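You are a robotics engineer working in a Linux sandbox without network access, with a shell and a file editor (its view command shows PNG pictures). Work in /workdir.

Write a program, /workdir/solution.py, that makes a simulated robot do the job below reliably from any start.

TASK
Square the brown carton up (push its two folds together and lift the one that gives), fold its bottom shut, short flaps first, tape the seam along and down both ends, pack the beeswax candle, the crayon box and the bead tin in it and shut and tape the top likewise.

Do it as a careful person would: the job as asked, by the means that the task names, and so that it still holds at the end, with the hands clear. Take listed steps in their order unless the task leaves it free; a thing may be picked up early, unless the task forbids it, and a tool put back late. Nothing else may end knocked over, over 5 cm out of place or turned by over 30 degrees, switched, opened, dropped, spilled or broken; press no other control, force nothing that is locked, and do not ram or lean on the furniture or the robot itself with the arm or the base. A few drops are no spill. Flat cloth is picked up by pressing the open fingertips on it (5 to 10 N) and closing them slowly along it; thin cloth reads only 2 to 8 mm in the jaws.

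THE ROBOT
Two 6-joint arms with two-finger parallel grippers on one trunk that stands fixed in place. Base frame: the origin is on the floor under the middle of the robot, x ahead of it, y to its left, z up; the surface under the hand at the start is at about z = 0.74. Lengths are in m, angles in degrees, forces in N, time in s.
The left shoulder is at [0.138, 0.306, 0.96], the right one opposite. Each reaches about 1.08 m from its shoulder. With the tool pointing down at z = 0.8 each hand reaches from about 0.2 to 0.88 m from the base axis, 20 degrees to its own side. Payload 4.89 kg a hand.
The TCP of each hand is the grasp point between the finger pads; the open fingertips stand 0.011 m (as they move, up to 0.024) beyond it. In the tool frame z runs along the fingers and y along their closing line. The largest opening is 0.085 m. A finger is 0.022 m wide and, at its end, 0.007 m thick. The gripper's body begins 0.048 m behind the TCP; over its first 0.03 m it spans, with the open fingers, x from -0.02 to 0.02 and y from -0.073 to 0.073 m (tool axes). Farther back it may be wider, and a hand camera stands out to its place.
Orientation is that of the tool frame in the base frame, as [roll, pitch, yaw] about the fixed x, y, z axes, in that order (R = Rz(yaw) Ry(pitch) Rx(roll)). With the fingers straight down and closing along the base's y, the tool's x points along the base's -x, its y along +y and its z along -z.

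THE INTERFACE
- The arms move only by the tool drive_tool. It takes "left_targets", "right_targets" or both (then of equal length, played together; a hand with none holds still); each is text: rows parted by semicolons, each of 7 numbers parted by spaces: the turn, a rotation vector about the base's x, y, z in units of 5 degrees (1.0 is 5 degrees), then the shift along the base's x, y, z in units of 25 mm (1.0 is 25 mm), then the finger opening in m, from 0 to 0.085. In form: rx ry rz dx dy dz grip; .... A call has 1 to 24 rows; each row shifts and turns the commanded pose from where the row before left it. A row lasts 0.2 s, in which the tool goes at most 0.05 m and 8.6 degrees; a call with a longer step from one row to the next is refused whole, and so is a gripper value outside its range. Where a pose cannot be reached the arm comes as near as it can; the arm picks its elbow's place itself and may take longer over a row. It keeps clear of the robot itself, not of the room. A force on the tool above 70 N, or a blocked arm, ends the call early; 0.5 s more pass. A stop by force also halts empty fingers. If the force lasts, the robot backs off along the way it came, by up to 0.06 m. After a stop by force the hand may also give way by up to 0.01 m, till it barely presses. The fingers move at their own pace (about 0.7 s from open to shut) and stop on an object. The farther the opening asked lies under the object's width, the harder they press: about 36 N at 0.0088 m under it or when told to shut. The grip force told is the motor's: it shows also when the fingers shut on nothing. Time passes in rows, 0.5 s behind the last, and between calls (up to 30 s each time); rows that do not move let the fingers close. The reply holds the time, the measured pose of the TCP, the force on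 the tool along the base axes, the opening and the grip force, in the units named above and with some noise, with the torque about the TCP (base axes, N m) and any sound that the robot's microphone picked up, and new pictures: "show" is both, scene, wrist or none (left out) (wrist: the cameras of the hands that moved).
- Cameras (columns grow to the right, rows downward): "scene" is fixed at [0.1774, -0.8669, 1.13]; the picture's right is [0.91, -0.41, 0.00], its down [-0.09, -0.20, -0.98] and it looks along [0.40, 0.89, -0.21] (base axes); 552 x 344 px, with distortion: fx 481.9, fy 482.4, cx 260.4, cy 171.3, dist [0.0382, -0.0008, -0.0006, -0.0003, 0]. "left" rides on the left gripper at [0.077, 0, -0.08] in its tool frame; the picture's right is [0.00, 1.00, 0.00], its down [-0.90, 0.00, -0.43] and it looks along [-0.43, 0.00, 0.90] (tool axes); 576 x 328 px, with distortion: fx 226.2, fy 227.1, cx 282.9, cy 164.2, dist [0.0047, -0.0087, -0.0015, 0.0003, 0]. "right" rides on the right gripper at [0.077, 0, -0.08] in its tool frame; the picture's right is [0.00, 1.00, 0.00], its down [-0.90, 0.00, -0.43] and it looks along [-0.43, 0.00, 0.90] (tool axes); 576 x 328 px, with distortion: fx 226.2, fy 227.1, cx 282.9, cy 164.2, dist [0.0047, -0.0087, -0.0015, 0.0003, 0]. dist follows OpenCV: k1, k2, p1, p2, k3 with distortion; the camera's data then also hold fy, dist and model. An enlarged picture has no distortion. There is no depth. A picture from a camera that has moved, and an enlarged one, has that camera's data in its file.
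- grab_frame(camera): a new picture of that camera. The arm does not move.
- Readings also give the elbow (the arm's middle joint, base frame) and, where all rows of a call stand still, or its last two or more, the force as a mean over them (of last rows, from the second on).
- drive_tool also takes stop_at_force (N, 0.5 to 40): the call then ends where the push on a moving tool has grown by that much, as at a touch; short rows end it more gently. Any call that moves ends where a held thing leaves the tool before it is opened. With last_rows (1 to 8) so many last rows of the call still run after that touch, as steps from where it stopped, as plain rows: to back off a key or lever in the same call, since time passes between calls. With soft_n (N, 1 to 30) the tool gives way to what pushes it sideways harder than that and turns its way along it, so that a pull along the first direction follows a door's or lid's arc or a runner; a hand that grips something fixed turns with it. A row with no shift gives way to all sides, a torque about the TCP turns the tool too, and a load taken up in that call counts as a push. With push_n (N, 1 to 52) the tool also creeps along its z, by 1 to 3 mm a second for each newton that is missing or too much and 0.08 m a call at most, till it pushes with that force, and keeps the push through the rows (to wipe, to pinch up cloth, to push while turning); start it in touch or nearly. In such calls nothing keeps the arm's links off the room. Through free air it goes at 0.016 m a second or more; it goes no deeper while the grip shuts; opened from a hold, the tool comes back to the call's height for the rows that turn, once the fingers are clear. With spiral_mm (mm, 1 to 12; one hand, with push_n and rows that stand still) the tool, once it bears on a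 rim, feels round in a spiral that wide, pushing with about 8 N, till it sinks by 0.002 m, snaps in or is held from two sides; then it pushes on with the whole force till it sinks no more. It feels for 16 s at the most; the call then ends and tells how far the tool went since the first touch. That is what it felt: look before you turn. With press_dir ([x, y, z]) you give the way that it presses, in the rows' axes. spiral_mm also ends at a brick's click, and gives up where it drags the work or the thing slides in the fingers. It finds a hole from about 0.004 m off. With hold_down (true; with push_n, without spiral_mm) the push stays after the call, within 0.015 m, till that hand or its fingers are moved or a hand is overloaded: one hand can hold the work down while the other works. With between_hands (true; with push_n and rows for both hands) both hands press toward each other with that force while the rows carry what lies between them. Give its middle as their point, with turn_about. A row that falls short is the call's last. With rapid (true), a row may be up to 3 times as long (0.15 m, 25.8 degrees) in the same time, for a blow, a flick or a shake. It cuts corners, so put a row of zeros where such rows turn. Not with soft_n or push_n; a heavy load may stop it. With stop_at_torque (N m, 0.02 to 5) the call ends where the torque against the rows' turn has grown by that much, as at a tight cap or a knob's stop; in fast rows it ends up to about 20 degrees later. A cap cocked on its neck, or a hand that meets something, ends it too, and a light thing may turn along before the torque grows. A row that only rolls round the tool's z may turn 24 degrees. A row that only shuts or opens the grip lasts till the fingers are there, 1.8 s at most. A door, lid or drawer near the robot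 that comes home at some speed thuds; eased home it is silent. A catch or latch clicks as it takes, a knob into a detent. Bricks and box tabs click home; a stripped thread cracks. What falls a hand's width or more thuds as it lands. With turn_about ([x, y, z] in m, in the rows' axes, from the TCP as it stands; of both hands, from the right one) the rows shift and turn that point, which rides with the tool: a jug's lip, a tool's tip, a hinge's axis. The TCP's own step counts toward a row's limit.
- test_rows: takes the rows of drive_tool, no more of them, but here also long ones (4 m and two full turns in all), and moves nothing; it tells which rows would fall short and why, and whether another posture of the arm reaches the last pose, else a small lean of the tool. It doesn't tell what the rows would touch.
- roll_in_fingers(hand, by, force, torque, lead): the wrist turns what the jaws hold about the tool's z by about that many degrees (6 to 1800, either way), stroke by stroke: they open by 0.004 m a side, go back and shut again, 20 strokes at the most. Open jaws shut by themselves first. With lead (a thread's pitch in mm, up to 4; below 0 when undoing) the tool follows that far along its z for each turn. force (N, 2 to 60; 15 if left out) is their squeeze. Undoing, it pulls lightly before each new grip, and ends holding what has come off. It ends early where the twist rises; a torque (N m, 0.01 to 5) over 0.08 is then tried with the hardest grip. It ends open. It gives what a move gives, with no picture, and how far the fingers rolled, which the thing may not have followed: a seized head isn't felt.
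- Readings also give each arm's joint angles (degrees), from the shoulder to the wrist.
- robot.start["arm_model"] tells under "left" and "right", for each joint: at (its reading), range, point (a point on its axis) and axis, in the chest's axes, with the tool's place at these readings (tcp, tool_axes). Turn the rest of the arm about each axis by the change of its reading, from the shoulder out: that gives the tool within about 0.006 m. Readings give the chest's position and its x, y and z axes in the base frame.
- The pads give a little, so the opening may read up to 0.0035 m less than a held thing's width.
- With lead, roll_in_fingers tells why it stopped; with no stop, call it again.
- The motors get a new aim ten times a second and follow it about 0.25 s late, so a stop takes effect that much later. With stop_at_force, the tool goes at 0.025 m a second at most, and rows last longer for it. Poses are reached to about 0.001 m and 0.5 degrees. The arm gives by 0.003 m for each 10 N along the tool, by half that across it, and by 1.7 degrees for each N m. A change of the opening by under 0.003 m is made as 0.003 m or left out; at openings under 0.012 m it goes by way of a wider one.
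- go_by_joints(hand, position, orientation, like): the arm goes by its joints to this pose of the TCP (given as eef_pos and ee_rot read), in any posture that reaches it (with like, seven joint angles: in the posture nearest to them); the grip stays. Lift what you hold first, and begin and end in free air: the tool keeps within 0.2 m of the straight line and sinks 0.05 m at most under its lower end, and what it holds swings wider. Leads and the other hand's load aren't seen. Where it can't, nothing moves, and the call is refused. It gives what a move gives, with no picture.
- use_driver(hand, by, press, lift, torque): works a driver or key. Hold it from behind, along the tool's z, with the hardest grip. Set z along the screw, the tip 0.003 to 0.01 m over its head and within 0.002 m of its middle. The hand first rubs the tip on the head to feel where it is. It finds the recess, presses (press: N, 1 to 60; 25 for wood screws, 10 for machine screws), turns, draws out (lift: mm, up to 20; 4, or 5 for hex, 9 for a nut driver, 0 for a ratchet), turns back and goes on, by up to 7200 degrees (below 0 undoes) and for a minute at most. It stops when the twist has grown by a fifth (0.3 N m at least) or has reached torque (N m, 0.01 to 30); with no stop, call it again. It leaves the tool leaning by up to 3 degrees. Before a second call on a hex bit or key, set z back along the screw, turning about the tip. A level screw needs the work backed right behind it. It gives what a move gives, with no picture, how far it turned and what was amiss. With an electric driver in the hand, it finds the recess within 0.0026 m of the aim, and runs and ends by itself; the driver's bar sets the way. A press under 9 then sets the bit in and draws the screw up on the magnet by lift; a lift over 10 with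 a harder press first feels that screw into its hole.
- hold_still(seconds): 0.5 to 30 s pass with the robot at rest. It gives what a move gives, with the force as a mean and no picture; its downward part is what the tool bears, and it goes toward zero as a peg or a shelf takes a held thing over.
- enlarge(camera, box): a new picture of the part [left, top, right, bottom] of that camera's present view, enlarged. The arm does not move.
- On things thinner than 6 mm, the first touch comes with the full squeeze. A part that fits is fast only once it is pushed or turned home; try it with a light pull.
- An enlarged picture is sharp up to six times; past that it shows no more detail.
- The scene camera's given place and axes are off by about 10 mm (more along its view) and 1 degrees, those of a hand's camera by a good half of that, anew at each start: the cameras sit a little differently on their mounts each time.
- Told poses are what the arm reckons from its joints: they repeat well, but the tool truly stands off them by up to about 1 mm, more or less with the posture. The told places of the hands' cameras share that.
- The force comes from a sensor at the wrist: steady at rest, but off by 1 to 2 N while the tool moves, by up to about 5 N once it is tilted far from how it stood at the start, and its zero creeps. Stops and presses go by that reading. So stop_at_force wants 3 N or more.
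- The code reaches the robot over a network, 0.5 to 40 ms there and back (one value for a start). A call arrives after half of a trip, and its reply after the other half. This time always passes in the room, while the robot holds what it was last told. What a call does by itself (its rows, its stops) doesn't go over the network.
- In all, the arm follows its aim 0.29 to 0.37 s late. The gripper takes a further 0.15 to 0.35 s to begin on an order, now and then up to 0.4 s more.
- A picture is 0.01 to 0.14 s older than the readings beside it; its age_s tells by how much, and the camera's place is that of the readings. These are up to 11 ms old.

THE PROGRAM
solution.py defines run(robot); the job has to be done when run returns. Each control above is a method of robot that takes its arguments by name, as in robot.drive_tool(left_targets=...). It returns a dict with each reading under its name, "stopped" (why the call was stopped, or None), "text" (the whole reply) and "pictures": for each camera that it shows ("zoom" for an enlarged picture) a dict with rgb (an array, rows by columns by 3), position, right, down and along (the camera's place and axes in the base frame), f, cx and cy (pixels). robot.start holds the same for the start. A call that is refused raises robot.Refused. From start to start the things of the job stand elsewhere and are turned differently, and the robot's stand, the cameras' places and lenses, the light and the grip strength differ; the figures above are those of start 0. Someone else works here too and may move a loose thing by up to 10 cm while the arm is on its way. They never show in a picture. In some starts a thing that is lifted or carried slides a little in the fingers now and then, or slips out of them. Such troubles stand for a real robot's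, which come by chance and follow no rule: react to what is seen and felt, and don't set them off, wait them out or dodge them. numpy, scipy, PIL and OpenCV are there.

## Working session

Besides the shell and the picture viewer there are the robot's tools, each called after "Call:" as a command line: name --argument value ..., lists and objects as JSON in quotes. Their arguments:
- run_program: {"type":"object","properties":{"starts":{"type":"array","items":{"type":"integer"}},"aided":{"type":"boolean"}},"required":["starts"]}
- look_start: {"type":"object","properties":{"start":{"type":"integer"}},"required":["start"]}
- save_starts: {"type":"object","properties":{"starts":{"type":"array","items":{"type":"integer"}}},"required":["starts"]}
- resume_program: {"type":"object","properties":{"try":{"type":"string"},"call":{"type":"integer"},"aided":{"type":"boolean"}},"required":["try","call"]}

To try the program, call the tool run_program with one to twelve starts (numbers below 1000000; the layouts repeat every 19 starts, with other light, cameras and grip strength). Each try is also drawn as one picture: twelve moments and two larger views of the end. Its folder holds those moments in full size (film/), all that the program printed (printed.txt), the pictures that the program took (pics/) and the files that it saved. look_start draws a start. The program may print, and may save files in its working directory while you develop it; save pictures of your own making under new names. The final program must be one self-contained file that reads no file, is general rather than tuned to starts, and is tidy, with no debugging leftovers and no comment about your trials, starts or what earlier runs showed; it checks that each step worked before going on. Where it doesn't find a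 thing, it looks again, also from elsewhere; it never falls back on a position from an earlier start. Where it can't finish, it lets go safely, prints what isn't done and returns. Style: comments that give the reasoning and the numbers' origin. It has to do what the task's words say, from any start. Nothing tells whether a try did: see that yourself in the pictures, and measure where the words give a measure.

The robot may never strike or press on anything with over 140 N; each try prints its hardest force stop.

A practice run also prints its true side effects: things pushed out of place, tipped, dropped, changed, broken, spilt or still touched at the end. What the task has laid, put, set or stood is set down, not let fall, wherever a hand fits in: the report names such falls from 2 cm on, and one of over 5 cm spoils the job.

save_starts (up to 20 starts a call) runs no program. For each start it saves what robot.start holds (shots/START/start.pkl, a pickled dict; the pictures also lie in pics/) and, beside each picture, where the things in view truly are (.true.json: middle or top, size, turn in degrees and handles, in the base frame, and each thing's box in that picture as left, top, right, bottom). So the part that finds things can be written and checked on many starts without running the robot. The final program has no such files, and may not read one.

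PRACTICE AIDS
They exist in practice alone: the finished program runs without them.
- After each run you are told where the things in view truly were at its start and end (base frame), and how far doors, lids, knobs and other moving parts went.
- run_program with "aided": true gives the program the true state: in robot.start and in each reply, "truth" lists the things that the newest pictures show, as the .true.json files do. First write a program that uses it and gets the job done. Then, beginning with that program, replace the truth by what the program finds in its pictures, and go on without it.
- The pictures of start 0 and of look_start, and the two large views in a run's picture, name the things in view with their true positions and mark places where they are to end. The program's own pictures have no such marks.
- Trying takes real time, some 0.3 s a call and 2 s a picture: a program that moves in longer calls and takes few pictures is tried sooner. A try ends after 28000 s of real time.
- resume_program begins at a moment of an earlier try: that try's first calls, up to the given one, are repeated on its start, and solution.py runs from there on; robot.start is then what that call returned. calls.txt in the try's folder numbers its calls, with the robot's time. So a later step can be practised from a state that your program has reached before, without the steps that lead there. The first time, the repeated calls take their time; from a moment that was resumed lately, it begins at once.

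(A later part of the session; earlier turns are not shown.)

```bash
cd /workdir && cat mont.py | head -30; P=runs/079_start2003/pics; python mont.py /tmp/m1.png 2 1.0 $P/226_left.png $P/227_right.png $P/230_right.png $P/232_right.png $P/235_right.png $P/237_right.png; python mont.py /tmp/m2.png 2 1.0 $P/378_left.png $P/379_right.png $P/382_right.png $P/384_right.png $P/388_right.png $P/390_right.png
```

```text
import sys,glob
from PIL import Image,ImageDraw
# usage: mont.py out cols scale files...
out,cols,sc=sys.argv[1],int(sys.argv[2]),float(sys.argv[3]); fs=sys.argv[4:]
w,h=int(576*sc),int(347*sc)
rows=(len(fs)+cols-1)//cols
W=Image.new('RGB',(w*cols,h*rows))
for i,f in enumerate(fs):
    m=Image.open(f).convert('RGB'); s=min(w/m.width,h/m.height); m=m.resize((int(m.width*s),int(m.height*s)),Image.LANCZOS)
    ImageDraw.Draw(m).text((3,3),f.split('/')[-1],fill=(255,255,0))
    W.paste(m,(w*(i%cols),h*(i//cols)))
W.save(out)
```

View /tmp/m1.png

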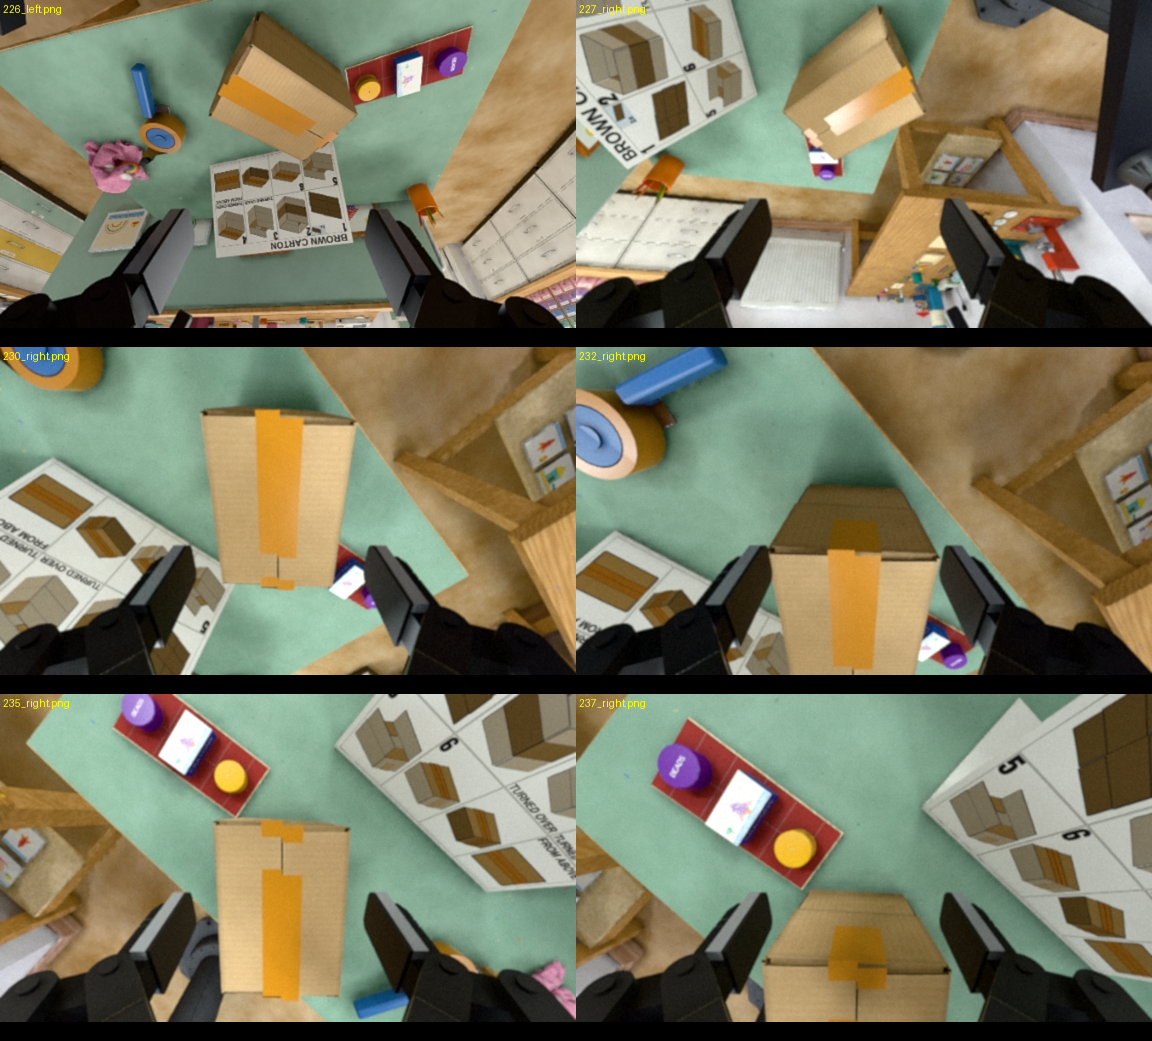

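View /tmp/m2.png

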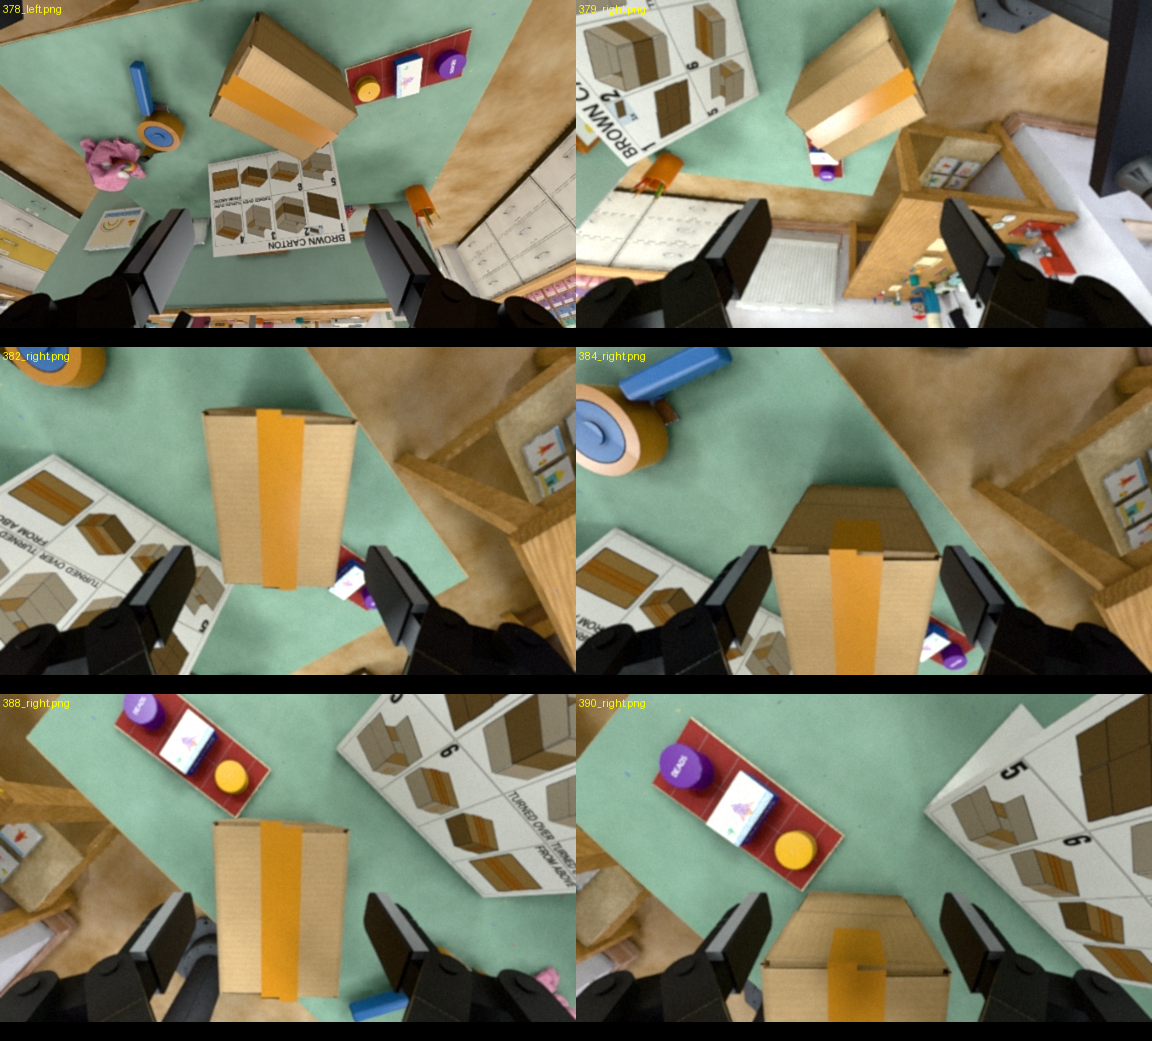

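```bash
cd /workdir && grep -n "def with_roller" -A62 solution.py; for d in runs/078_start*; do echo $d $(( ${d##*start} % 19 )) $(grep -E '\] tape \[' $d/log.txt | sed -e 's/0\.\([0-9]\)/.\1/g; s/, / /g' | cut -c1-140 | tr '\n' '|'); done | cut -c1-330
```

```text
1009:def with_roller(point, dive, hold=HELD):
1010-    """The right hand's pose that puts the roller's middle at a point."""
1011-    axes, (p, R, opening) = gun_axes(dive), at_gun(hold)
1012-    return point + axes @ (p - ROLLER), axes @ R, opening
1013-
1014-
1015-def on_seam(x, z, facing, dive, force, hold):
1016-    """The roller pressed on the carton at (x, z), where its face looks away from the robot (0), up (90) or back (180).
1017-
1018-    Arm and grip give 0.4 mm a newton along the gun, and 1.5 mm across it.
1019-    """
1020-    normal, lever = cos(facing) * X + sin(facing) * Z, unit(gun_axes(dive) @ (ROLLER - at_gun(hold)[0]))
1021-    give = 0.0015 * normal - 0.0011 * lever * (lever @ normal)
1022-    return with_roller(np.array([x, 0, z]) + 0.012 * normal - force * give, dive, hold)
1023-
1024-
1025-def facing_gun(top):
1026-    """The left hand over the near end; its camera looks past the right flap at the gun, below the open fingers."""
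1027-    return fingertips([-0.09, -0.06, top + 0.125], leaning(level(-41), 45), 0.085)
1028-
1029-
1030-def over_end(top, side, lean):
1031-    """A hand whose camera looks back and down at the far (1) or near (-1) end wall, between the open fingers."""
1032-    R = leaning(-side * X, -lean)
1033-    camera = np.array([side * 0.114, 0, top - 0.03]) + 0.23 * (side * sin(33) * X + cos(33) * Z)
1034-    return camera - R @ [0.077, 0, -0.08], R, 0.085
1035-
1036-
1037-def on_both_flaps(top, lean):
1038-    """The left hand with a finger on each long flap, at the near end."""
1039-    return fingertips([-0.08, 0, top + 0.011 * sin(lean)], leaning(X, lean), 0.07)
1040-
1041-
1042-def beside_seam(top, towards):
1043-    """The left hand, shut, on the left long flap and clear of the gun's track."""
1044-    return fingertips([0.06, 0.025, top + 0.011 * sin(45)], leaning(level(towards), 45), 0.0)
1045-
1046-
1047-# ---------------------------------------------------------------- the strokes of each step
1048-# A stroke is (speed in m a row, poses of the left hand, poses of the right hand); a hand with no
1049-# poses holds still. Each step has a few variants, so that an arm near its limits can take another.
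1050-
1051-def pairs(speed, poses):
1052-    return speed, [left for left, _ in poses], [right for _, right in poses]
1053-
1054-
1055-def folds(left, right, squeeze, lap=0.003, leans=(0, 0)):
1056-    return at_fold('left', left, squeeze, lap, leans[0]), at_fold('right', right, squeeze, lap, leans[1])
1057-
1058-
1059-def squaring(lean):
1060-    """From the right angle on: past it, and down on the short wall, with the carton's middle at y = 0.
1061-
1062-    The creases spring back by 47 degrees, so the walls are bent on to their stop at about 137.
1063-    """
1064-    def stroke(*rows):
1065-        return pairs(0.01, [[shifted(pose, 0.075 * Y) for pose in folds(left, right, squeeze, lap, leans)]
1066-                            for left, right, squeeze, lap, *leans in rows])
1067-    return [stroke((45, 45, 0.002, 0.01, 0, 0), (55, 55, 0.002, 0.01, 4, 2), (64, 64, 0.002, 0.01, 8, 6),
1068-                   (68.5, 68.5, 0.002, 0.01, 13, 11)),
1069-            stroke((60, 60, 0.002, 0.01, 6, 6), (50, 48, 0.002, 0.01, 0, 6), (60, 36, 0.002, 0.01, lean / 3, 10),
1070-                   (70, 24, 0.002, 0.01, 0.6 * lean, 18), (80, 12, 0.002, 0.01, lean, 26),
1071-                   (86, 5, 0.001, 0.01, lean, 30), (90, 0, 0, 0.01, lean, 32)),
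runs/078_start125977 7 [141 t=271] tape [1.31 1.32 1.29 1.22 1.2 1.23 1.28 1.35 1.37 1.39 1.37 .9 .83 .83 1.32 1.29 1.32]|[332 t=618] tape [1.28 1.27 1.28 1.3 1.27 1.21 1.28 1.31 1.36 1.36 1.35 1.05 .92 .86 1.35 1.31 1.26]|
runs/078_start263519 8 [174 t=314] tape [1.13 1.16 1.19 1.23 1.21 1.23 1.23 1.31 1.31 1.32 1.32 1.21 1.15 1.16 1.19 1.19 1.2]|[431 t=814] tape [1.1 1.12 1.15 1.16 1.19 1.22 1.23 1.3 1.33 1.29 1.28 1.23 1.24 1.23 1.3 1.24 1.18]|
runs/078_start29463 13 [155 t=288] tape [1.24 1.25 1.24 1.26 1.31 1.25 1.26 1.32 1.43 1.43 1.44 1.24 1.29 1.29 1.24 1.29 1.34]|[413 t=767] tape [1.2 1.19 1.24 1.25 1.26 1.27 1.36 1.4 1.46 1.45 1.39 1.15 1.09 1.07 1.22 1.23 1.18]|
runs/078_start333305 7 [140 t=255] tape [1.19 1.28 1.26 1.27 1.21 1.21 1.26 1.3 1.31 1.32 1.32 1.19 1.13 1.1 1.23 1.27 1.24]|[332 t=586] tape [1.13 1.21 1.21 1.23 1.21 1.21 1.25 1.27 1.29 1.34 1.3 1.11 1.09 1.1 1.28 1.23 1.19]|
runs/078_start40717 0 [149 t=274] tape [1.25 1.27 1.23 1.19 1.14 1.16 1.24 1.3 1.29 1.31 1.3 1.14 1.09 1.07 1.18 1.13 1.14]|[358 t=651] tape [1.14 1.19 1.2 1.15 1.12 1.13 1.19 1.25 1.26 1.32 1.29 .97 .86 .83 1.33 1.29 1.27]|
runs/078_start450788 13 [186 t=345] tape [1.29 1.25 1.23 1.26 1.28 1.29 1.32 1.37 1.42 1.44 1.4 1.32 1.32 1.33 1.25 1.19 1.22]|[489 t=905] tape [1.28 1.22 1.22 1.25 1.26 1.29 1.35 1.4 1.43 1.43 1.37 1.04 1.09 1.08 1.29 1.23 1.19]|
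runs/078_start518246 2 [201 t=382] tape [1.27 1.21 1.23 1.25 1.1 1.18 1.21 1.3 1.34 1.37 1.3 1.17 1.12 1.17 1.28 1.25 1.2]|[396 t=740] tape [1.23 1.19 1.17 1.16 1.19 1.19 1.18 1.21 1.28 1.28 1.31 1.15 1.1 1.19 1.31 1.32 1.19]|
runs/078_start674021 15 [175 t=311] tape [1.33 1.3 1.3 1.29 1.22 1.16 1.28 1.38 1.4 1.38 1.35 1.0 1.09 1.06 1.2 1.18 1.21]|[393 t=692] tape [1.3 1.26 1.32 1.35 1.29 1.23 1.32 1.37 1.39 1.39 1.35 1.13 1.23 1.16 1.35 1.28 1.22]|
runs/078_start7734 1 [143 t=259] tape [1.16 1.22 1.22 1.2 1.17 1.15 1.25 1.3 1.29 1.29 1.28 1.26 1.19 1.24 1.3 1.3 1.31]|[334 t=597] tape [1.26 1.21 1.28 1.26 1.24 1.2 1.23 1.25 1.32 1.3 1.31 1.03 .94 .86 1.35 1.24 1.23]|
runs/078_start860412 16 [147 t=270] tape [1.24 1.31 1.33 1.36 1.31 1.31 1.34 1.4 1.43 1.47 1.44 1.16 1.09 1.06 1.36 1.33 1.28]|[347 t=626] tape [1.19 1.28 1.28 1.28 1.26 1.28 1.33 1.36 1.42 1.46 1.38 1.17 1.19 1.15 1.35 1.27 1.27]|
runs/078_start91238 0 [146 t=265] tape [1.15 1.19 1.13 1.1 1.09 1.11 1.16 1.23 1.29 1.29 1.27 1.12 1.07 1.07 1.17 1.16 1.13]|[339 t=615] tape [1.12 1.21 1.2 1.18 1.15 1.16 1.2 1.25 1.29 1.31 1.32 1.02 .96 .92 1.34 1.31 1.32]|
runs/078_start999101 5 [165 t=303] tape [1.3 1.28 1.29 1.3 1.26 1.19 1.29 1.34 1.34 1.35 1.35 1.17 1.13 1.1 1.24 1.18 1.18]|[364 t=660] tape [1.11 1.17 1.18 1.21 1.2 1.21 1.21 1.29 1.3 1.36 1.32 1.14 1.08 1.04 1.25 1.22 1.14]|
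```

Call:
run_program --starts '[2001,2004,2005,2006,2007,2008,2009,2012,2013,2017,2018]' --aided false

```text
start 2001: the program ran to its end; ended at 614 s after 330 calls; force stops 0; side effects: none; picture: runs/080_start2001/film.png
truly, at the start (base frame, m): brown carton middle [0.537, 0.183, 0.742], turned -69.0 degrees; beeswax candle middle [0.616, 0.494, 0.765], turned 119.0 degrees; brown carton inside top [0.496, 0.166, 0.818], turned -69.0 degrees; crayon box middle [0.539, 0.451, 0.763], turned 119.0 degrees; bead tin middle [0.462, 0.408, 0.763], turned 119.0 degrees; brown carton back bottom flap middle [0.509, 0.011, 0.751], turned to 0.0 degrees (shut 90.0, open 0.0); brown carton front bottom flap middle [0.455, 0.15, 0.742], turned to 0.0 degrees (shut 90.0, open 0.0); brown carton left bottom flap middle [0.445, 0.185, 0.748], turned to 0.0 degrees (shut 90.0, open 0.0); brown carton right bottom flap middle [0.526, -0.021, 0.744], turned to -0.0 degrees (shut 90.0, open 0.0); brown carton back wall middle [0.592, 0.043, 0.751], turned to 178.0 degrees (shut 90.0, open 0.0); brown carton left wall middle [0.525, 0.215, 0.748], turned to 2.0 degrees (shut 90.0, open 0.0); brown carton right wall middle [0.605, 0.01, 0.744], turned to 2.0 degrees (shut 90.0, open 0.0); red project board middle [0.539, 0.451, 0.744], turned 119.0 degrees; brown carton back top flap middle [0.675, 0.075, 0.751], turned to 0.0 degrees (shut 90.0, open 0.0); brown carton front top flap middle [0.62, 0.215, 0.742], turned to 0.0 degrees (shut 90.0, open 0.0); brown carton left top flap middle [0.604, 0.246, 0.748], turned to 0.0 degrees (shut 90.0, open 0.0)
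truly, at the end (base frame, m): brown carton middle [0.537, 0.225, 0.792], turned 3.0 degrees; pink t-shirt middle [0.711, -0.407, 0.772], its own corners (two of the hem, then the upper outer ends) [[0.609, -0.434, 0.742], [0.698, -0.449, 0.741], [0.784, -0.479, 0.743], [0.673, -0.314, 0.741]], the middle of its top edge [0.807, -0.373, 0.749], 23% lying open; red project board middle [0.539, 0.451, 0.744], turned 119.0 degrees; blue tape gun middle [0.514, -0.201, 0.769], turned -11.0 degrees
truly, parts that move: brown carton back bottom flap turns from 90 (shut) to 0 (open) degrees: 0 at the start, 0 to 90.2 on the way, 90 at the end; brown carton front bottom flap turns from 90 (shut) to 0 (open) degrees: 0 at the start, 0 to 90.3 on the way, 90 at the end; brown carton left bottom flap turns from 90 (shut) to 0 (open) degrees: 0 at the start, 0 to 96 on the way, 89.7 at the end; brown carton right bottom flap turns from 90 (shut) to 0 (open) degrees: -0 at the start, -0 to 98.9 on the way, 89.7 at the end; brown carton back wall turns from 90 (shut) to 0 (open) degrees: 178 at the start, 45 to 178 on the way, 91.7 at the end; brown carton left wall turns from 90 (shut) to 0 (open) degrees: 2 at the start, 2 to 135.1 on the way, 88.3 at the end; brown carton right wall turns from 90 (shut) to 0 (open) degrees: 2 at the start, 2 to 135 on the way, 88.3 at the end; brown carton back top flap turns from 90 (shut) to 0 (open) degrees: 0 at the start, 0 to 89.9 on the way, 89.8 at the end
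The carton is packed, and taped at its bottom and its top.

start 2004: the program ran to its end; ended at 613 s after 335 calls; force stops 0; side effects: none; picture: runs/080_start2004/film.png
truly, at the start (base frame, m): brown carton middle [0.719, 0.153, 0.742], turned -91.0 degrees; beeswax candle middle [0.693, 0.521, 0.765], turned -160.0 degrees; brown carton inside top [0.674, 0.153, 0.818], turned -91.0 degrees; crayon box middle [0.723, 0.438, 0.763], turned -160.0 degrees; bead tin middle [0.753, 0.355, 0.763], turned -160.0 degrees; brown carton back bottom flap middle [0.628, 0.004, 0.751], turned to 0.0 degrees (shut 90.0, open 0.0); brown carton right bottom flap middle [0.631, -0.031, 0.744], turned to -0.0 degrees (shut 90.0, open 0.0); brown carton front bottom flap middle [0.63, 0.154, 0.742], turned to 0.0 degrees (shut 90.0, open 0.0); brown carton back wall middle [0.717, 0.003, 0.751], turned to 178.0 degrees (shut 90.0, open 0.0); brown carton left bottom flap middle [0.634, 0.189, 0.748], turned to 0.0 degrees (shut 90.0, open 0.0); brown carton right wall middle [0.716, -0.032, 0.744], turned to 2.0 degrees (shut 90.0, open 0.0); brown carton left wall middle [0.719, 0.188, 0.748], turned to 2.0 degrees (shut 90.0, open 0.0); brown carton back top flap middle [0.806, 0.002, 0.751], turned to 0.0 degrees (shut 90.0, open 0.0); brown carton right top flap middle [0.801, -0.033, 0.744], turned to -0.0 degrees (shut 90.0, open 0.0); red project board middle [0.723, 0.438, 0.744], turned -160.0 degrees; brown carton front top flap middle [0.808, 0.152, 0.742], turned to 0.0 degrees (shut 90.0, open 0.0)
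truly, at the end (base frame, m): brown carton middle [0.672, 0.135, 0.792], turned 0.0 degrees; red project board middle [0.723, 0.438, 0.744], turned -160.0 degrees
truly, parts that move: brown carton back bottom flap turns from 90 (shut) to 0 (open) degrees: 0 at the start, 0 to 90 on the way, 90 at the end; brown carton right bottom flap turns from 90 (shut) to 0 (open) degrees: -0 at the start, -0 to 98.7 on the way, 89.7 at the end; brown carton front bottom flap turns from 90 (shut) to 0 (open) degrees: 0 at the start, 0 to 90.3 on the way, 90 at the end; brown carton back wall turns from 90 (shut) to 0 (open) degrees: 178 at the start, 45 to 178 on the way, 91.5 at the end; brown carton left bottom flap turns from 90 (shut) to 0 (open) degrees: 0 at the start, 0 to 96.3 on the way, 89.7 at the end; brown carton right wall turns from 90 (shut) to 0 (open) degrees: 2 at the start, 2 to 135.1 on the way, 88.5 at the end; brown carton left wall turns from 90 (shut) to 0 (open) degrees: 2 at the start, 2 to 135.1 on the way, 88.5 at the end; brown carton back top flap turns from 90 (shut) to 0 (open) degrees: 0 at the start, 0 to 90.1 on the way, 89.8 at the end
The carton is packed, and taped at its bottom and its top.

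start 2005: the program ran to its end; ended at 632 s after 348 calls; force stops 0; side effects: none; picture: runs/080_start2005/film.png
truly, at the start (base frame, m): brown carton middle [0.645, 0.098, 0.742], turned -90.0 degrees; beeswax candle middle [0.805, 0.301, 0.765], turned 63.0 degrees; brown carton inside top [0.6, 0.098, 0.818], turned -90.0 degrees; crayon box middle [0.726, 0.34, 0.763], turned 63.0 degrees; bead tin middle [0.647, 0.38, 0.763], turned 63.0 degrees; brown carton back wall middle [0.645, -0.052, 0.751], turned to 178.0 degrees (shut 90.0, open 0.0); brown carton back bottom flap middle [0.557, -0.052, 0.751], turned to 0.0 degrees (shut 90.0, open 0.0); brown carton back top flap middle [0.734, -0.051, 0.751], turned to 0.0 degrees (shut 90.0, open 0.0); blue tape gun middle [0.693, -0.224, 0.769], turned -4.0 degrees; brown carton front bottom flap middle [0.556, 0.098, 0.742], turned to 0.0 degrees (shut 90.0, open 0.0); brown carton front top flap middle [0.734, 0.098, 0.742], turned to 0.0 degrees (shut 90.0, open 0.0); brown carton left wall middle [0.645, 0.133, 0.748], turned to 2.0 degrees (shut 90.0, open 0.0); brown carton left bottom flap middle [0.56, 0.133, 0.748], turned to 0.0 degrees (shut 90.0, open 0.0); brown carton left top flap middle [0.73, 0.134, 0.748], turned to 0.0 degrees (shut 90.0, open 0.0); red project board middle [0.726, 0.34, 0.744], turned 63.0 degrees; leaflet middle [1.036, 0.064, 0.873], turned -90.0 degrees
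truly, at the end (base frame, m): brown carton middle [0.629, 0.147, 0.792], turned 1.0 degrees
truly, parts that move: brown carton back wall turns from 90 (shut) to 0 (open) degrees: 178 at the start, 45 to 178 on the way, 92.6 at the end; brown carton back bottom flap turns from 90 (shut) to 0 (open) degrees: 0 at the start, -1 to 90 on the way, 90 at the end; brown carton back top flap turns from 90 (shut) to 0 (open) degrees: 0 at the start, 0 to 90 on the way, 89.8 at the end; brown carton front bottom flap turns from 90 (shut) to 0 (open) degrees: 0 at the start, 0 to 90.3 on the way, 90 at the end; brown carton front top flap turns from 90 (shut) to 0 (open) degrees: 0 at the start, 0 to 90.3 on the way, 90.3 at the end; brown carton left wall turns from 90 (shut) to 0 (open) degrees: 2 at the start, 2 to 135.1 on the way, 87.4 at the end; brown carton left bottom flap turns from 90 (shut) to 0 (open) degrees: 0 at the start, 0 to 95.7 on the way, 89.7 at the end; brown carton left top flap turns from 90 (shut) to 0 (open) degrees: 0 at the start, 0 to 99.8 on the way, 89.9 at the end
The carton is packed, and taped at its bottom and its top.

start 2006: the program ran to its end; ended at 611 s after 336 calls; force stops 0; side effects: none; picture: runs/080_start2006/film.png
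truly, at the start (base frame, m): brown carton middle [0.67, 0.192, 0.742], turned -86.0 degrees; beeswax candle middle [0.58, 0.535, 0.765], turned -142.0 degrees; brown carton inside top [0.626, 0.188, 0.818], turned -86.0 degrees; crayon box middle [0.635, 0.466, 0.763], turned -142.0 degrees; bead tin middle [0.689, 0.397, 0.763], turned -142.0 degrees; brown carton back bottom flap middle [0.592, 0.036, 0.751], turned to 0.0 degrees (shut 90.0, open 0.0); brown carton right bottom flap middle [0.599, 0.001, 0.744], turned to -0.0 degrees (shut 90.0, open 0.0); brown carton back wall middle [0.681, 0.042, 0.751], turned to 178.0 degrees (shut 90.0, open 0.0); brown carton right wall middle [0.684, 0.007, 0.744], turned to 2.0 degrees (shut 90.0, open 0.0); blue tape gun middle [0.613, -0.218, 0.769], turned -2.0 degrees; brown carton front bottom flap middle [0.581, 0.185, 0.742], turned to 0.0 degrees (shut 90.0, open 0.0); brown carton right top flap middle [0.768, 0.013, 0.744], turned to -0.0 degrees (shut 90.0, open 0.0); brown carton back top flap middle [0.77, 0.049, 0.751], turned to -0.1 degrees (shut 90.0, open 0.0); brown carton left bottom flap middle [0.583, 0.22, 0.748], turned to 0.0 degrees (shut 90.0, open 0.0); brown carton left wall middle [0.667, 0.227, 0.748], turned to 2.0 degrees (shut 90.0, open 0.0); red project board middle [0.635, 0.466, 0.744], turned -142.0 degrees
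truly, at the end (base frame, m): brown carton middle [0.577, 0.204, 0.792], turned 1.0 degrees; red project board middle [0.635, 0.466, 0.744], turned -142.0 degrees; blue tape gun middle [0.612, -0.22, 0.769], turned -3.0 degrees; pink t-shirt middle [0.811, -0.407, 0.772], its own corners (two of the hem, then the upper outer ends) [[0.709, -0.434, 0.742], [0.798, -0.449, 0.741], [0.884, -0.479, 0.743], [0.773, -0.314, 0.741]], the middle of its top edge [0.907, -0.373, 0.749], 23% lying open
truly, parts that move: brown carton back bottom flap turns from 90 (shut) to 0 (open) degrees: 0 at the start, 0 to 90 on the way, 90 at the end; brown carton right bottom flap turns from 90 (shut) to 0 (open) degrees: -0 at the start, -0 to 99.6 on the way, 89.7 at the end; brown carton back wall turns from 90 (shut) to 0 (open) degrees: 178 at the start, 45 to 178 on the way, 91.5 at the end; brown carton right wall turns from 90 (shut) to 0 (open) degrees: 2 at the start, 2 to 135.1 on the way, 88.5 at the end; brown carton front bottom flap turns from 90 (shut) to 0 (open) degrees: 0 at the start, 0 to 90.3 on the way, 90 at the end; brown carton right top flap turns from 90 (shut) to 0 (open) degrees: -0 at the start, -0 to 95.6 on the way, 89.9 at the end; brown carton back top flap turns from 90 (shut) to 0 (open) degrees: -0.1 at the start, -0.6 to 90.2 on the way, 89.9 at the end; brown carton left bottom flap turns from 90 (shut) to 0 (open) degrees: 0 at the start, 0 to 96.1 on the way, 89.7 at the end
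The carton is packed, and taped at its bottom and its top.

start 2007: the program ran to its end; ended at 619 s after 338 calls; force stops 0; side effects: none; picture: runs/080_start2007/film.png
truly, at the start (base frame, m): brown carton middle [0.552, 0.066, 0.742], turned -73.0 degrees; beeswax candle middle [0.5, 0.478, 0.765], turned -137.0 degrees; brown carton inside top [0.51, 0.053, 0.818], turned -73.0 degrees; crayon box middle [0.559, 0.413, 0.763], turned -137.0 degrees; bead tin middle [0.619, 0.348, 0.763], turned -137.0 degrees; brown carton back wall middle [0.596, -0.077, 0.751], turned to 178.0 degrees (shut 90.0, open 0.0); brown carton back bottom flap middle [0.511, -0.103, 0.751], turned to 0.0 degrees (shut 90.0, open 0.0); brown carton right wall middle [0.606, -0.111, 0.744], turned to 2.0 degrees (shut 90.0, open 0.0); brown carton back top flap middle [0.681, -0.051, 0.751], turned to 0.0 degrees (shut 90.0, open 0.0); brown carton right bottom flap middle [0.525, -0.135, 0.744], turned to -0.0 degrees (shut 90.0, open 0.0); brown carton front bottom flap middle [0.467, 0.041, 0.742], turned to 0.0 degrees (shut 90.0, open 0.0); brown carton left wall middle [0.542, 0.1, 0.748], turned to 2.0 degrees (shut 90.0, open 0.0); brown carton left bottom flap middle [0.461, 0.075, 0.748], turned to 0.0 degrees (shut 90.0, open 0.0); brown carton front top flap middle [0.637, 0.092, 0.742], turned to 0.0 degrees (shut 90.0, open 0.0); brown carton left top flap middle [0.623, 0.125, 0.748], turned to 0.0 degrees (shut 90.0, open 0.0); red project board middle [0.559, 0.413, 0.744], turned -137.0 degrees
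truly, at the end (base frame, m): brown carton middle [0.607, 0.139, 0.792], turned -13.0 degrees; red project board middle [0.559, 0.413, 0.744], turned -137.0 degrees; pink t-shirt middle [0.761, -0.457, 0.772], its own corners (two of the hem, then the upper outer ends) [[0.659, -0.484, 0.742], [0.748, -0.499, 0.741], [0.834, -0.529, 0.743], [0.723, -0.364, 0.741]], the middle of its top edge [0.857, -0.423, 0.749], 23% lying open; blue tape gun middle [0.615, -0.254, 0.769], turned 5.0 degrees
truly, parts that move: brown carton back wall turns from 90 (shut) to 0 (open) degrees: 178 at the start, 45 to 178 on the way, 91.2 at the end; brown carton back bottom flap turns from 90 (shut) to 0 (open) degrees: 0 at the start, 0 to 90.3 on the way, 90 at the end; brown carton right wall turns from 90 (shut) to 0 (open) degrees: 2 at the start, 2 to 135.1 on the way, 88.8 at the end; brown carton back top flap turns from 90 (shut) to 0 (open) degrees: 0 at the start, 0 to 90.3 on the way, 89.8 at the end; brown carton right bottom flap turns from 90 (shut) to 0 (open) degrees: -0 at the start, -0 to 98.7 on the way, 89.7 at the end; brown carton front bottom flap turns from 90 (shut) to 0 (open) degrees: 0 at the start, 0 to 90.3 on the way, 90 at the end; brown carton left wall turns from 90 (shut) to 0 (open) degrees: 2 at the start, 2 to 135.1 on the way, 88.8 at the end; brown carton left bottom flap turns from 90 (shut) to 0 (open) degrees: 0 at the start, 0 to 96.3 on the way, 89.7 at the end
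The carton is packed, and taped at its bottom and its top.

start 2008: the program ran to its end; ended at 748 s after 408 calls; force stops 0; side effects: none; picture: runs/080_start2008/film.png
truly, at the start (base frame, m): beeswax candle middle [1.005, 0.036, 0.765], turned -9.0 degrees; brown carton inside top [0.753, -0.064, 0.818], turned -124.0 degrees; crayon box middle [1.018, 0.123, 0.763], turned -9.0 degrees; bead tin middle [1.031, 0.21, 0.763], turned -9.0 degrees; blue tape gun middle [0.545, -0.357, 0.769], turned -46.0 degrees; brown carton right wall middle [0.688, -0.243, 0.744], turned to 2.0 degrees (shut 90.0, open 0.0); brown carton back wall middle [0.707, -0.213, 0.751], turned to 178.0 degrees (shut 90.0, open 0.0); brown carton back top flap middle [0.781, -0.262, 0.751], turned to 0.0 degrees (shut 90.0, open 0.0); brown carton right bottom flap middle [0.617, -0.196, 0.744], turned to -0.0 degrees (shut 90.0, open 0.0); brown carton back bottom flap middle [0.633, -0.164, 0.751], turned to 0.0 degrees (shut 90.0, open 0.0); brown carton front top flap middle [0.864, -0.138, 0.742], turned to 0.0 degrees (shut 90.0, open 0.0); pink t-shirt middle [0.533, -0.614, 0.772], its own corners (two of the hem, then the upper outer ends) [[0.442, -0.561, 0.742], [0.495, -0.634, 0.741], [0.533, -0.716, 0.743], [0.572, -0.521, 0.741]], the middle of its top edge [0.625, -0.658, 0.749], 23% lying open; brown carton left bottom flap middle [0.739, -0.012, 0.748], turned to 0.0 degrees (shut 90.0, open 0.0); brown carton front bottom flap middle [0.716, -0.039, 0.742], turned to 0.0 degrees (shut 90.0, open 0.0); brown carton left wall middle [0.809, -0.059, 0.748], turned to 2.0 degrees (shut 90.0, open 0.0); brown carton left top flap middle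 [0.88, -0.106, 0.748], turned to 0.0 degrees (shut 90.0, open 0.0)
truly, at the end (base frame, m): brown carton middle [0.738, -0.027, 0.792], turned -5.0 degrees; pink t-shirt middle [0.533, -0.614, 0.772], its own corners (two of the hem, then the upper outer ends) [[0.442, -0.561, 0.742], [0.495, -0.634, 0.741], [0.533, -0.716, 0.743], [0.572, -0.521, 0.741]], the middle of its top edge [0.625, -0.658, 0.749], 23% lying open; blue tape gun middle [0.542, -0.358, 0.769], turned -47.0 degrees
truly, parts that move: brown carton right wall turns from 90 (shut) to 0 (open) degrees: 2 at the start, 2 to 135 on the way, 87.7 at the end; brown carton back wall turns from 90 (shut) to 0 (open) degrees: 178 at the start, 45 to 178 on the way, 92.3 at the end; brown carton back top flap turns from 90 (shut) to 0 (open) degrees: 0 at the start, 0 to 90.2 on the way, 89.9 at the end; brown carton right bottom flap turns from 90 (shut) to 0 (open) degrees: -0 at the start, -0 to 96.9 on the way, 89.7 at the end; brown carton back bottom flap turns from 90 (shut) to 0 (open) degrees: 0 at the start, 0 to 90 on the way, 90 at the end; brown carton front top flap turns from 90 (shut) to 0 (open) degrees: 0 at the start, 0 to 90.3 on the way, 90.3 at the end; brown carton left bottom flap turns from 90 (shut) to 0 (open) degrees: 0 at the start, 0 to 96.3 on the way, 89.7 at the end; brown carton front bottom flap turns from 90 (shut) to 0 (open) degrees: 0 at the start, 0 to 90.1 on the way, 90 at the end
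The carton is packed, and taped at its bottom and its top.

start 2009: the program ran to its end; ended at 616 s after 340 calls; force stops 0; side effects: none; picture: runs/080_start2009/film.png
truly, at the start (base frame, m): brown carton middle [0.712, 0.116, 0.742], turned -90.0 degrees; beeswax candle middle [0.802, 0.424, 0.765], turned 101.0 degrees; brown carton inside top [0.667, 0.116, 0.818], turned -90.0 degrees; crayon box middle [0.716, 0.407, 0.763], turned 101.0 degrees; bead tin middle [0.629, 0.39, 0.763], turned 101.0 degrees; brown carton back bottom flap middle [0.624, -0.035, 0.751], turned to 0.0 degrees (shut 90.0, open 0.0); brown carton right bottom flap middle [0.628, -0.07, 0.744], turned to -0.0 degrees (shut 90.0, open 0.0); brown carton front bottom flap middle [0.623, 0.115, 0.742], turned to 0.0 degrees (shut 90.0, open 0.0); red project board middle [0.716, 0.407, 0.744], turned 101.0 degrees; brown carton back wall middle [0.713, -0.034, 0.751], turned to 178.0 degrees (shut 90.0, open 0.0); brown carton left bottom flap middle [0.627, 0.15, 0.748], turned to 0.0 degrees (shut 90.0, open 0.0); brown carton right wall middle [0.713, -0.069, 0.744], turned to 2.0 degrees (shut 90.0, open 0.0); brown carton left wall middle [0.712, 0.151, 0.748], turned to 2.0 degrees (shut 90.0, open 0.0); brown carton back top flap middle [0.802, -0.033, 0.751], turned to 0.0 degrees (shut 90.0, open 0.0); brown carton right top flap middle [0.798, -0.068, 0.744], turned to -0.0 degrees (shut 90.0, open 0.0); blue tape gun middle [0.669, -0.248, 0.769], turned -11.0 degrees
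truly, at the end (base frame, m): brown carton middle [0.651, 0.162, 0.792], turned -6.0 degrees
truly, parts that move: brown carton back bottom flap turns from 90 (shut) to 0 (open) degrees: 0 at the start, 0 to 90 on the way, 90 at the end; brown carton right bottom flap turns from 90 (shut) to 0 (open) degrees: -0 at the start, -0 to 99 on the way, 89.7 at the end; brown carton front bottom flap turns from 90 (shut) to 0 (open) degrees: 0 at the start, 0 to 90.3 on the way, 90 at the end; brown carton back wall turns from 90 (shut) to 0 (open) degrees: 178 at the start, 45 to 178 on the way, 92.6 at the end; brown carton left bottom flap turns from 90 (shut) to 0 (open) degrees: 0 at the start, 0 to 96.2 on the way, 89.7 at the end; brown carton right wall turns from 90 (shut) to 0 (open) degrees: 2 at the start, 2 to 135 on the way, 87.4 at the end; brown carton left wall turns from 90 (shut) to 0 (open) degrees: 2 at the start, 2 to 135.1 on the way, 87.4 at the end; brown carton back top flap turns from 90 (shut) to 0 (open) degrees: 0 at the start, 0 to 90 on the way, 89.7 at the end
The carton is packed, and taped at its bottom and its top.

start 2012: the program ran to its end; ended at 784 s after 409 calls; force stops 0; side effects: none; picture: runs/080_start2012/film.png
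truly, at the start (base frame, m): brown carton middle [0.666, 0.17, 0.742], turned -103.0 degrees; beeswax candle middle [0.583, 0.392, 0.765], turned -63.0 degrees; brown carton inside top [0.623, 0.18, 0.818], turned -103.0 degrees; crayon box middle [0.661, 0.432, 0.763], turned -63.0 degrees; bead tin middle [0.74, 0.472, 0.763], turned -63.0 degrees; brown carton back bottom flap middle [0.547, 0.043, 0.751], turned to 0.0 degrees (shut 90.0, open 0.0); brown carton right bottom flap middle [0.543, 0.008, 0.744], turned to -0.0 degrees (shut 90.0, open 0.0); brown carton back wall middle [0.634, 0.024, 0.751], turned to 178.0 degrees (shut 90.0, open 0.0); brown carton back top flap middle [0.72, 0.005, 0.751], turned to 0.0 degrees (shut 90.0, open 0.0); brown carton front bottom flap middle [0.58, 0.19, 0.742], turned to 0.0 degrees (shut 90.0, open 0.0); red project board middle [0.661, 0.432, 0.744], turned -63.0 degrees; brown carton left bottom flap middle [0.591, 0.223, 0.748], turned to 0.0 degrees (shut 90.0, open 0.0); brown carton left wall middle [0.674, 0.204, 0.748], turned to 2.0 degrees (shut 90.0, open 0.0); brown carton front top flap middle [0.753, 0.151, 0.742], turned to 0.0 degrees (shut 90.0, open 0.0); brown carton left top flap middle [0.757, 0.186, 0.748], turned to 0.0 degrees (shut 90.0, open 0.0); blue tape gun middle [0.713, -0.176, 0.769], turned 6.0 degrees
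truly, at the end (base frame, m): brown carton middle [0.649, 0.192, 0.792], turned -10.0 degrees; red project board middle [0.661, 0.432, 0.744], turned -63.0 degrees
truly, parts that move: brown carton back bottom flap turns from 90 (shut) to 0 (open) degrees: 0 at the start, -0.2 to 90.2 on the way, 90 at the end; brown carton right bottom flap turns from 90 (shut) to 0 (open) degrees: -0 at the start, -0 to 98.3 on the way, 89.7 at the end; brown carton back wall turns from 90 (shut) to 0 (open) degrees: 178 at the start, 45 to 178 on the way, 92 at the end; brown carton back top flap turns from 90 (shut) to 0 (open) degrees: 0 at the start, 0 to 89.9 on the way, 89.7 at the end; brown carton front bottom flap turns from 90 (shut) to 0 (open) degrees: 0 at the start, 0 to 90.3 on the way, 90 at the end; brown carton left bottom flap turns from 90 (shut) to 0 (open) degrees: 0 at the start, 0 to 96.3 on the way, 89.7 at the end; brown carton left wall turns from 90 (shut) to 0 (open) degrees: 2 at the start, 2 to 135.1 on the way, 88 at the end; brown carton front top flap turns from 90 (shut) to 0 (open) degrees: 0 at the start, 0 to 90.3 on the way, 90.1 at the end
The carton is packed, and taped at its bottom and its top.

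start 2013: the program ran to its end; ended at 669 s after 368 calls; force stops 0; side effects: none; picture: runs/080_start2013/film.png
truly, at the start (base frame, m): brown carton middle [0.677, 0.108, 0.742], turned -58.0 degrees; beeswax candle middle [0.529, 0.498, 0.765], turned -171.0 degrees; brown carton inside top [0.639, 0.085, 0.818], turned -58.0 degrees; crayon box middle [0.542, 0.411, 0.763], turned -171.0 degrees; bead tin middle [0.555, 0.324, 0.763], turned -171.0 degrees; brown carton back bottom flap middle [0.682, -0.066, 0.751], turned to 0.0 degrees (shut 90.0, open 0.0); brown carton front bottom flap middle [0.602, 0.061, 0.742], turned to 0.0 degrees (shut 90.0, open 0.0); red project board middle [0.542, 0.411, 0.744], turned -171.0 degrees; brown carton left bottom flap middle [0.586, 0.093, 0.748], turned to 0.0 degrees (shut 90.0, open 0.0); brown carton right bottom flap middle [0.704, -0.093, 0.744], turned to -0.0 degrees (shut 90.0, open 0.0); blue tape gun middle [0.637, -0.218, 0.769], turned -15.0 degrees; brown carton back wall middle [0.757, -0.018, 0.751], turned to 178.0 degrees (shut 90.0, open 0.0); brown carton left wall middle [0.658, 0.138, 0.748], turned to 2.0 degrees (shut 90.0, open 0.0); brown carton right wall middle [0.776, -0.048, 0.744], turned to 2.0 degrees (shut 90.0, open 0.0); brown carton back top flap middle [0.832, 0.029, 0.751], turned to 0.0 degrees (shut 90.0, open 0.0); brown carton front top flap middle [0.752, 0.156, 0.742], turned to 0.0 degrees (shut 90.0, open 0.0)
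truly, at the end (base frame, m): brown carton middle [0.634, 0.176, 0.792], turned -7.0 degrees; red project board middle [0.542, 0.411, 0.744], turned -171.0 degrees; pink t-shirt middle [0.811, -0.457, 0.772], its own corners (two of the hem, then the upper outer ends) [[0.709, -0.484, 0.742], [0.798, -0.499, 0.741], [0.884, -0.529, 0.743], [0.773, -0.364, 0.741]], the middle of its top edge [0.907, -0.423, 0.749], 23% lying open
truly, parts that move: brown carton back bottom flap turns from 90 (shut) to 0 (open) degrees: 0 at the start, 0 to 90 on the way, 90 at the end; brown carton front bottom flap turns from 90 (shut) to 0 (open) degrees: 0 at the start, 0 to 90.3 on the way, 90 at the end; brown carton left bottom flap turns from 90 (shut) to 0 (open) degrees: 0 at the start, 0 to 96.3 on the way, 89.7 at the end; brown carton right bottom flap turns from 90 (shut) to 0 (open) degrees: -0 at the start, -0 to 98.8 on the way, 89.7 at the end; brown carton back wall turns from 90 (shut) to 0 (open) degrees: 178 at the start, 45 to 178 on the way, 91.2 at the end; brown carton left wall turns from 90 (shut) to 0 (open) degrees: 2 at the start, 2 to 135.1 on the way, 88.8 at the end; brown carton right wall turns from 90 (shut) to 0 (open) degrees: 2 at the start, 2 to 135.1 on the way, 88.8 at the end; brown carton back top flap turns from 90 (shut) to 0 (open) degrees: 0 at the start, 0 to 90 on the way, 89.8 at the end
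The carton is packed, and taped at its bottom and its top.

start 2017: the program ran to its end; ended at 664 s after 354 calls; force stops 0; side effects: none; picture: runs/080_start2017/film.png
truly, at the start (base frame, m): brown carton middle [0.686, 0.165, 0.742], turned -118.0 degrees; beeswax candle middle [0.698, 0.406, 0.765], turned -91.0 degrees; brown carton inside top [0.647, 0.186, 0.818], turned -118.0 degrees; crayon box middle [0.786, 0.404, 0.763], turned -91.0 degrees; bead tin middle [0.873, 0.402, 0.763], turned -91.0 degrees; brown carton back wall middle [0.615, 0.033, 0.751], turned to 178.0 degrees (shut 90.0, open 0.0); brown carton back bottom flap middle [0.537, 0.075, 0.751], turned to 0.0 degrees (shut 90.0, open 0.0); brown carton right bottom flap middle [0.524, 0.042, 0.744], turned to -0.0 degrees (shut 90.0, open 0.0); brown carton back top flap middle [0.694, -0.009, 0.751], turned to 0.0 degrees (shut 90.0, open 0.0); brown carton front bottom flap middle [0.608, 0.207, 0.742], turned to 0.0 degrees (shut 90.0, open 0.0); brown carton left wall middle [0.703, 0.196, 0.748], turned to 2.0 degrees (shut 90.0, open 0.0); brown carton left bottom flap middle [0.628, 0.236, 0.748], turned to 0.0 degrees (shut 90.0, open 0.0); brown carton front top flap middle [0.764, 0.123, 0.742], turned to 0.0 degrees (shut 90.0, open 0.0); blue tape gun middle [0.642, -0.238, 0.769], turned -13.0 degrees; red project board middle [0.786, 0.404, 0.744], turned -91.0 degrees; brown carton left top flap middle [0.778, 0.156, 0.748], turned to 0.0 degrees (shut 90.0, open 0.0)
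truly, at the end (base frame, m): brown carton middle [0.634, 0.175, 0.792], turned -5.0 degrees; blue tape gun middle [0.642, -0.241, 0.769], turned -14.0 degrees; pink t-shirt middle [0.811, -0.457, 0.772], its own corners (two of the hem, then the upper outer ends) [[0.709, -0.484, 0.742], [0.798, -0.499, 0.741], [0.884, -0.529, 0.743], [0.773, -0.364, 0.741]], the middle of its top edge [0.907, -0.423, 0.749], 23% lying open
truly, parts that move: brown carton back wall turns from 90 (shut) to 0 (open) degrees: 178 at the start, 45 to 178 on the way, 91.5 at the end; brown carton back bottom flap turns from 90 (shut) to 0 (open) degrees: 0 at the start, 0 to 90.3 on the way, 90 at the end; brown carton right bottom flap turns from 90 (shut) to 0 (open) degrees: -0 at the start, -0 to 99.5 on the way, 89.7 at the end; brown carton back top flap turns from 90 (shut) to 0 (open) degrees: 0 at the start, 0 to 90 on the way, 89.7 at the end; brown carton front bottom flap turns from 90 (shut) to 0 (open) degrees: 0 at the start, 0 to 90.3 on the way, 90 at the end; brown carton left wall turns from 90 (shut) to 0 (open) degrees: 2 at the start, 2 to 135.1 on the way, 88.5 at the end; brown carton left bottom flap turns from 90 (shut) to 0 (open) degrees: 0 at the start, 0 to 96.2 on the way, 89.7 at the end; brown carton front top flap turns from 90 (shut) to 0 (open) degrees: 0 at the start, 0 to 90.3 on the way, 90 at the end
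pack the beeswax candle: the fingers have missed the beeswax candle
The carton is packed, and taped at its bottom and its top.

start 2018: the program ran to its end; ended at 637 s after 344 calls; force stops 0; side effects: none; picture: runs/080_start2018/film.png
truly, at the start (base frame, m): brown carton middle [0.709, 0.089, 0.742], turned -104.0 degrees; beeswax candle middle [0.56, 0.315, 0.765], turned -50.0 degrees; brown carton inside top [0.666, 0.1, 0.818], turned -104.0 degrees; crayon box middle [0.627, 0.371, 0.763], turned -50.0 degrees; bead tin middle [0.695, 0.428, 0.763], turned -50.0 degrees; red project board middle [0.627, 0.371, 0.744], turned -50.0 degrees; brown carton back bottom flap middle [0.585, -0.034, 0.751], turned to 0.0 degrees (shut 90.0, open 0.0); brown carton right bottom flap middle [0.58, -0.069, 0.744], turned to -0.0 degrees (shut 90.0, open 0.0); brown carton back wall middle [0.671, -0.056, 0.751], turned to 178.0 degrees (shut 90.0, open 0.0); brown carton front bottom flap middle [0.623, 0.111, 0.742], turned to 0.0 degrees (shut 90.0, open 0.0); brown carton left bottom flap middle [0.635, 0.144, 0.748], turned to 0.0 degrees (shut 90.0, open 0.0); brown carton back top flap middle [0.758, -0.079, 0.751], turned to 0.0 degrees (shut 90.0, open 0.0); brown carton left wall middle [0.717, 0.123, 0.748], turned to 2.0 degrees (shut 90.0, open 0.0); brown carton front top flap middle [0.795, 0.067, 0.742], turned to 0.0 degrees (shut 90.0, open 0.0); blue tape gun middle [0.677, -0.279, 0.769], turned 0.0 degrees; brown carton left top flap middle [0.8, 0.102, 0.748], turned to 0.0 degrees (shut 90.0, open 0.0)
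truly, at the end (base frame, m): brown carton middle [0.646, 0.165, 0.792], turned -5.0 degrees; blue tape gun middle [0.677, -0.281, 0.769], turned -1.0 degrees; red project board middle [0.627, 0.371, 0.744], turned -50.0 degrees
truly, parts that move: brown carton back bottom flap turns from 90 (shut) to 0 (open) degrees: 0 at the start, 0 to 90 on the way, 90 at the end; brown carton right bottom flap turns from 90 (shut) to 0 (open) degrees: -0 at the start, -0 to 98.9 on the way, 89.7 at the end; brown carton back wall turns from 90 (shut) to 0 (open) degrees: 178 at the start, 45 to 178 on the way, 92.5 at the end; brown carton front bottom flap turns from 90 (shut) to 0 (open) degrees: 0 at the start, 0 to 90.3 on the way, 90 at the end; brown carton left bottom flap turns from 90 (shut) to 0 (open) degrees: 0 at the start, 0 to 95.8 on the way, 89.7 at the end; brown carton back top flap turns from 90 (shut) to 0 (open) degrees: 0 at the start, 0 to 90.2 on the way, 89.8 at the end; brown carton left wall turns from 90 (shut) to 0 (open) degrees: 2 at the start, 2 to 135.1 on the way, 87.5 at the end; brown carton front top flap turns from 90 (shut) to 0 (open) degrees: 0 at the start, 0 to 90.3 on the way, 90.3 at the end
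The carton is packed, and taped at its bottom and its top.
```

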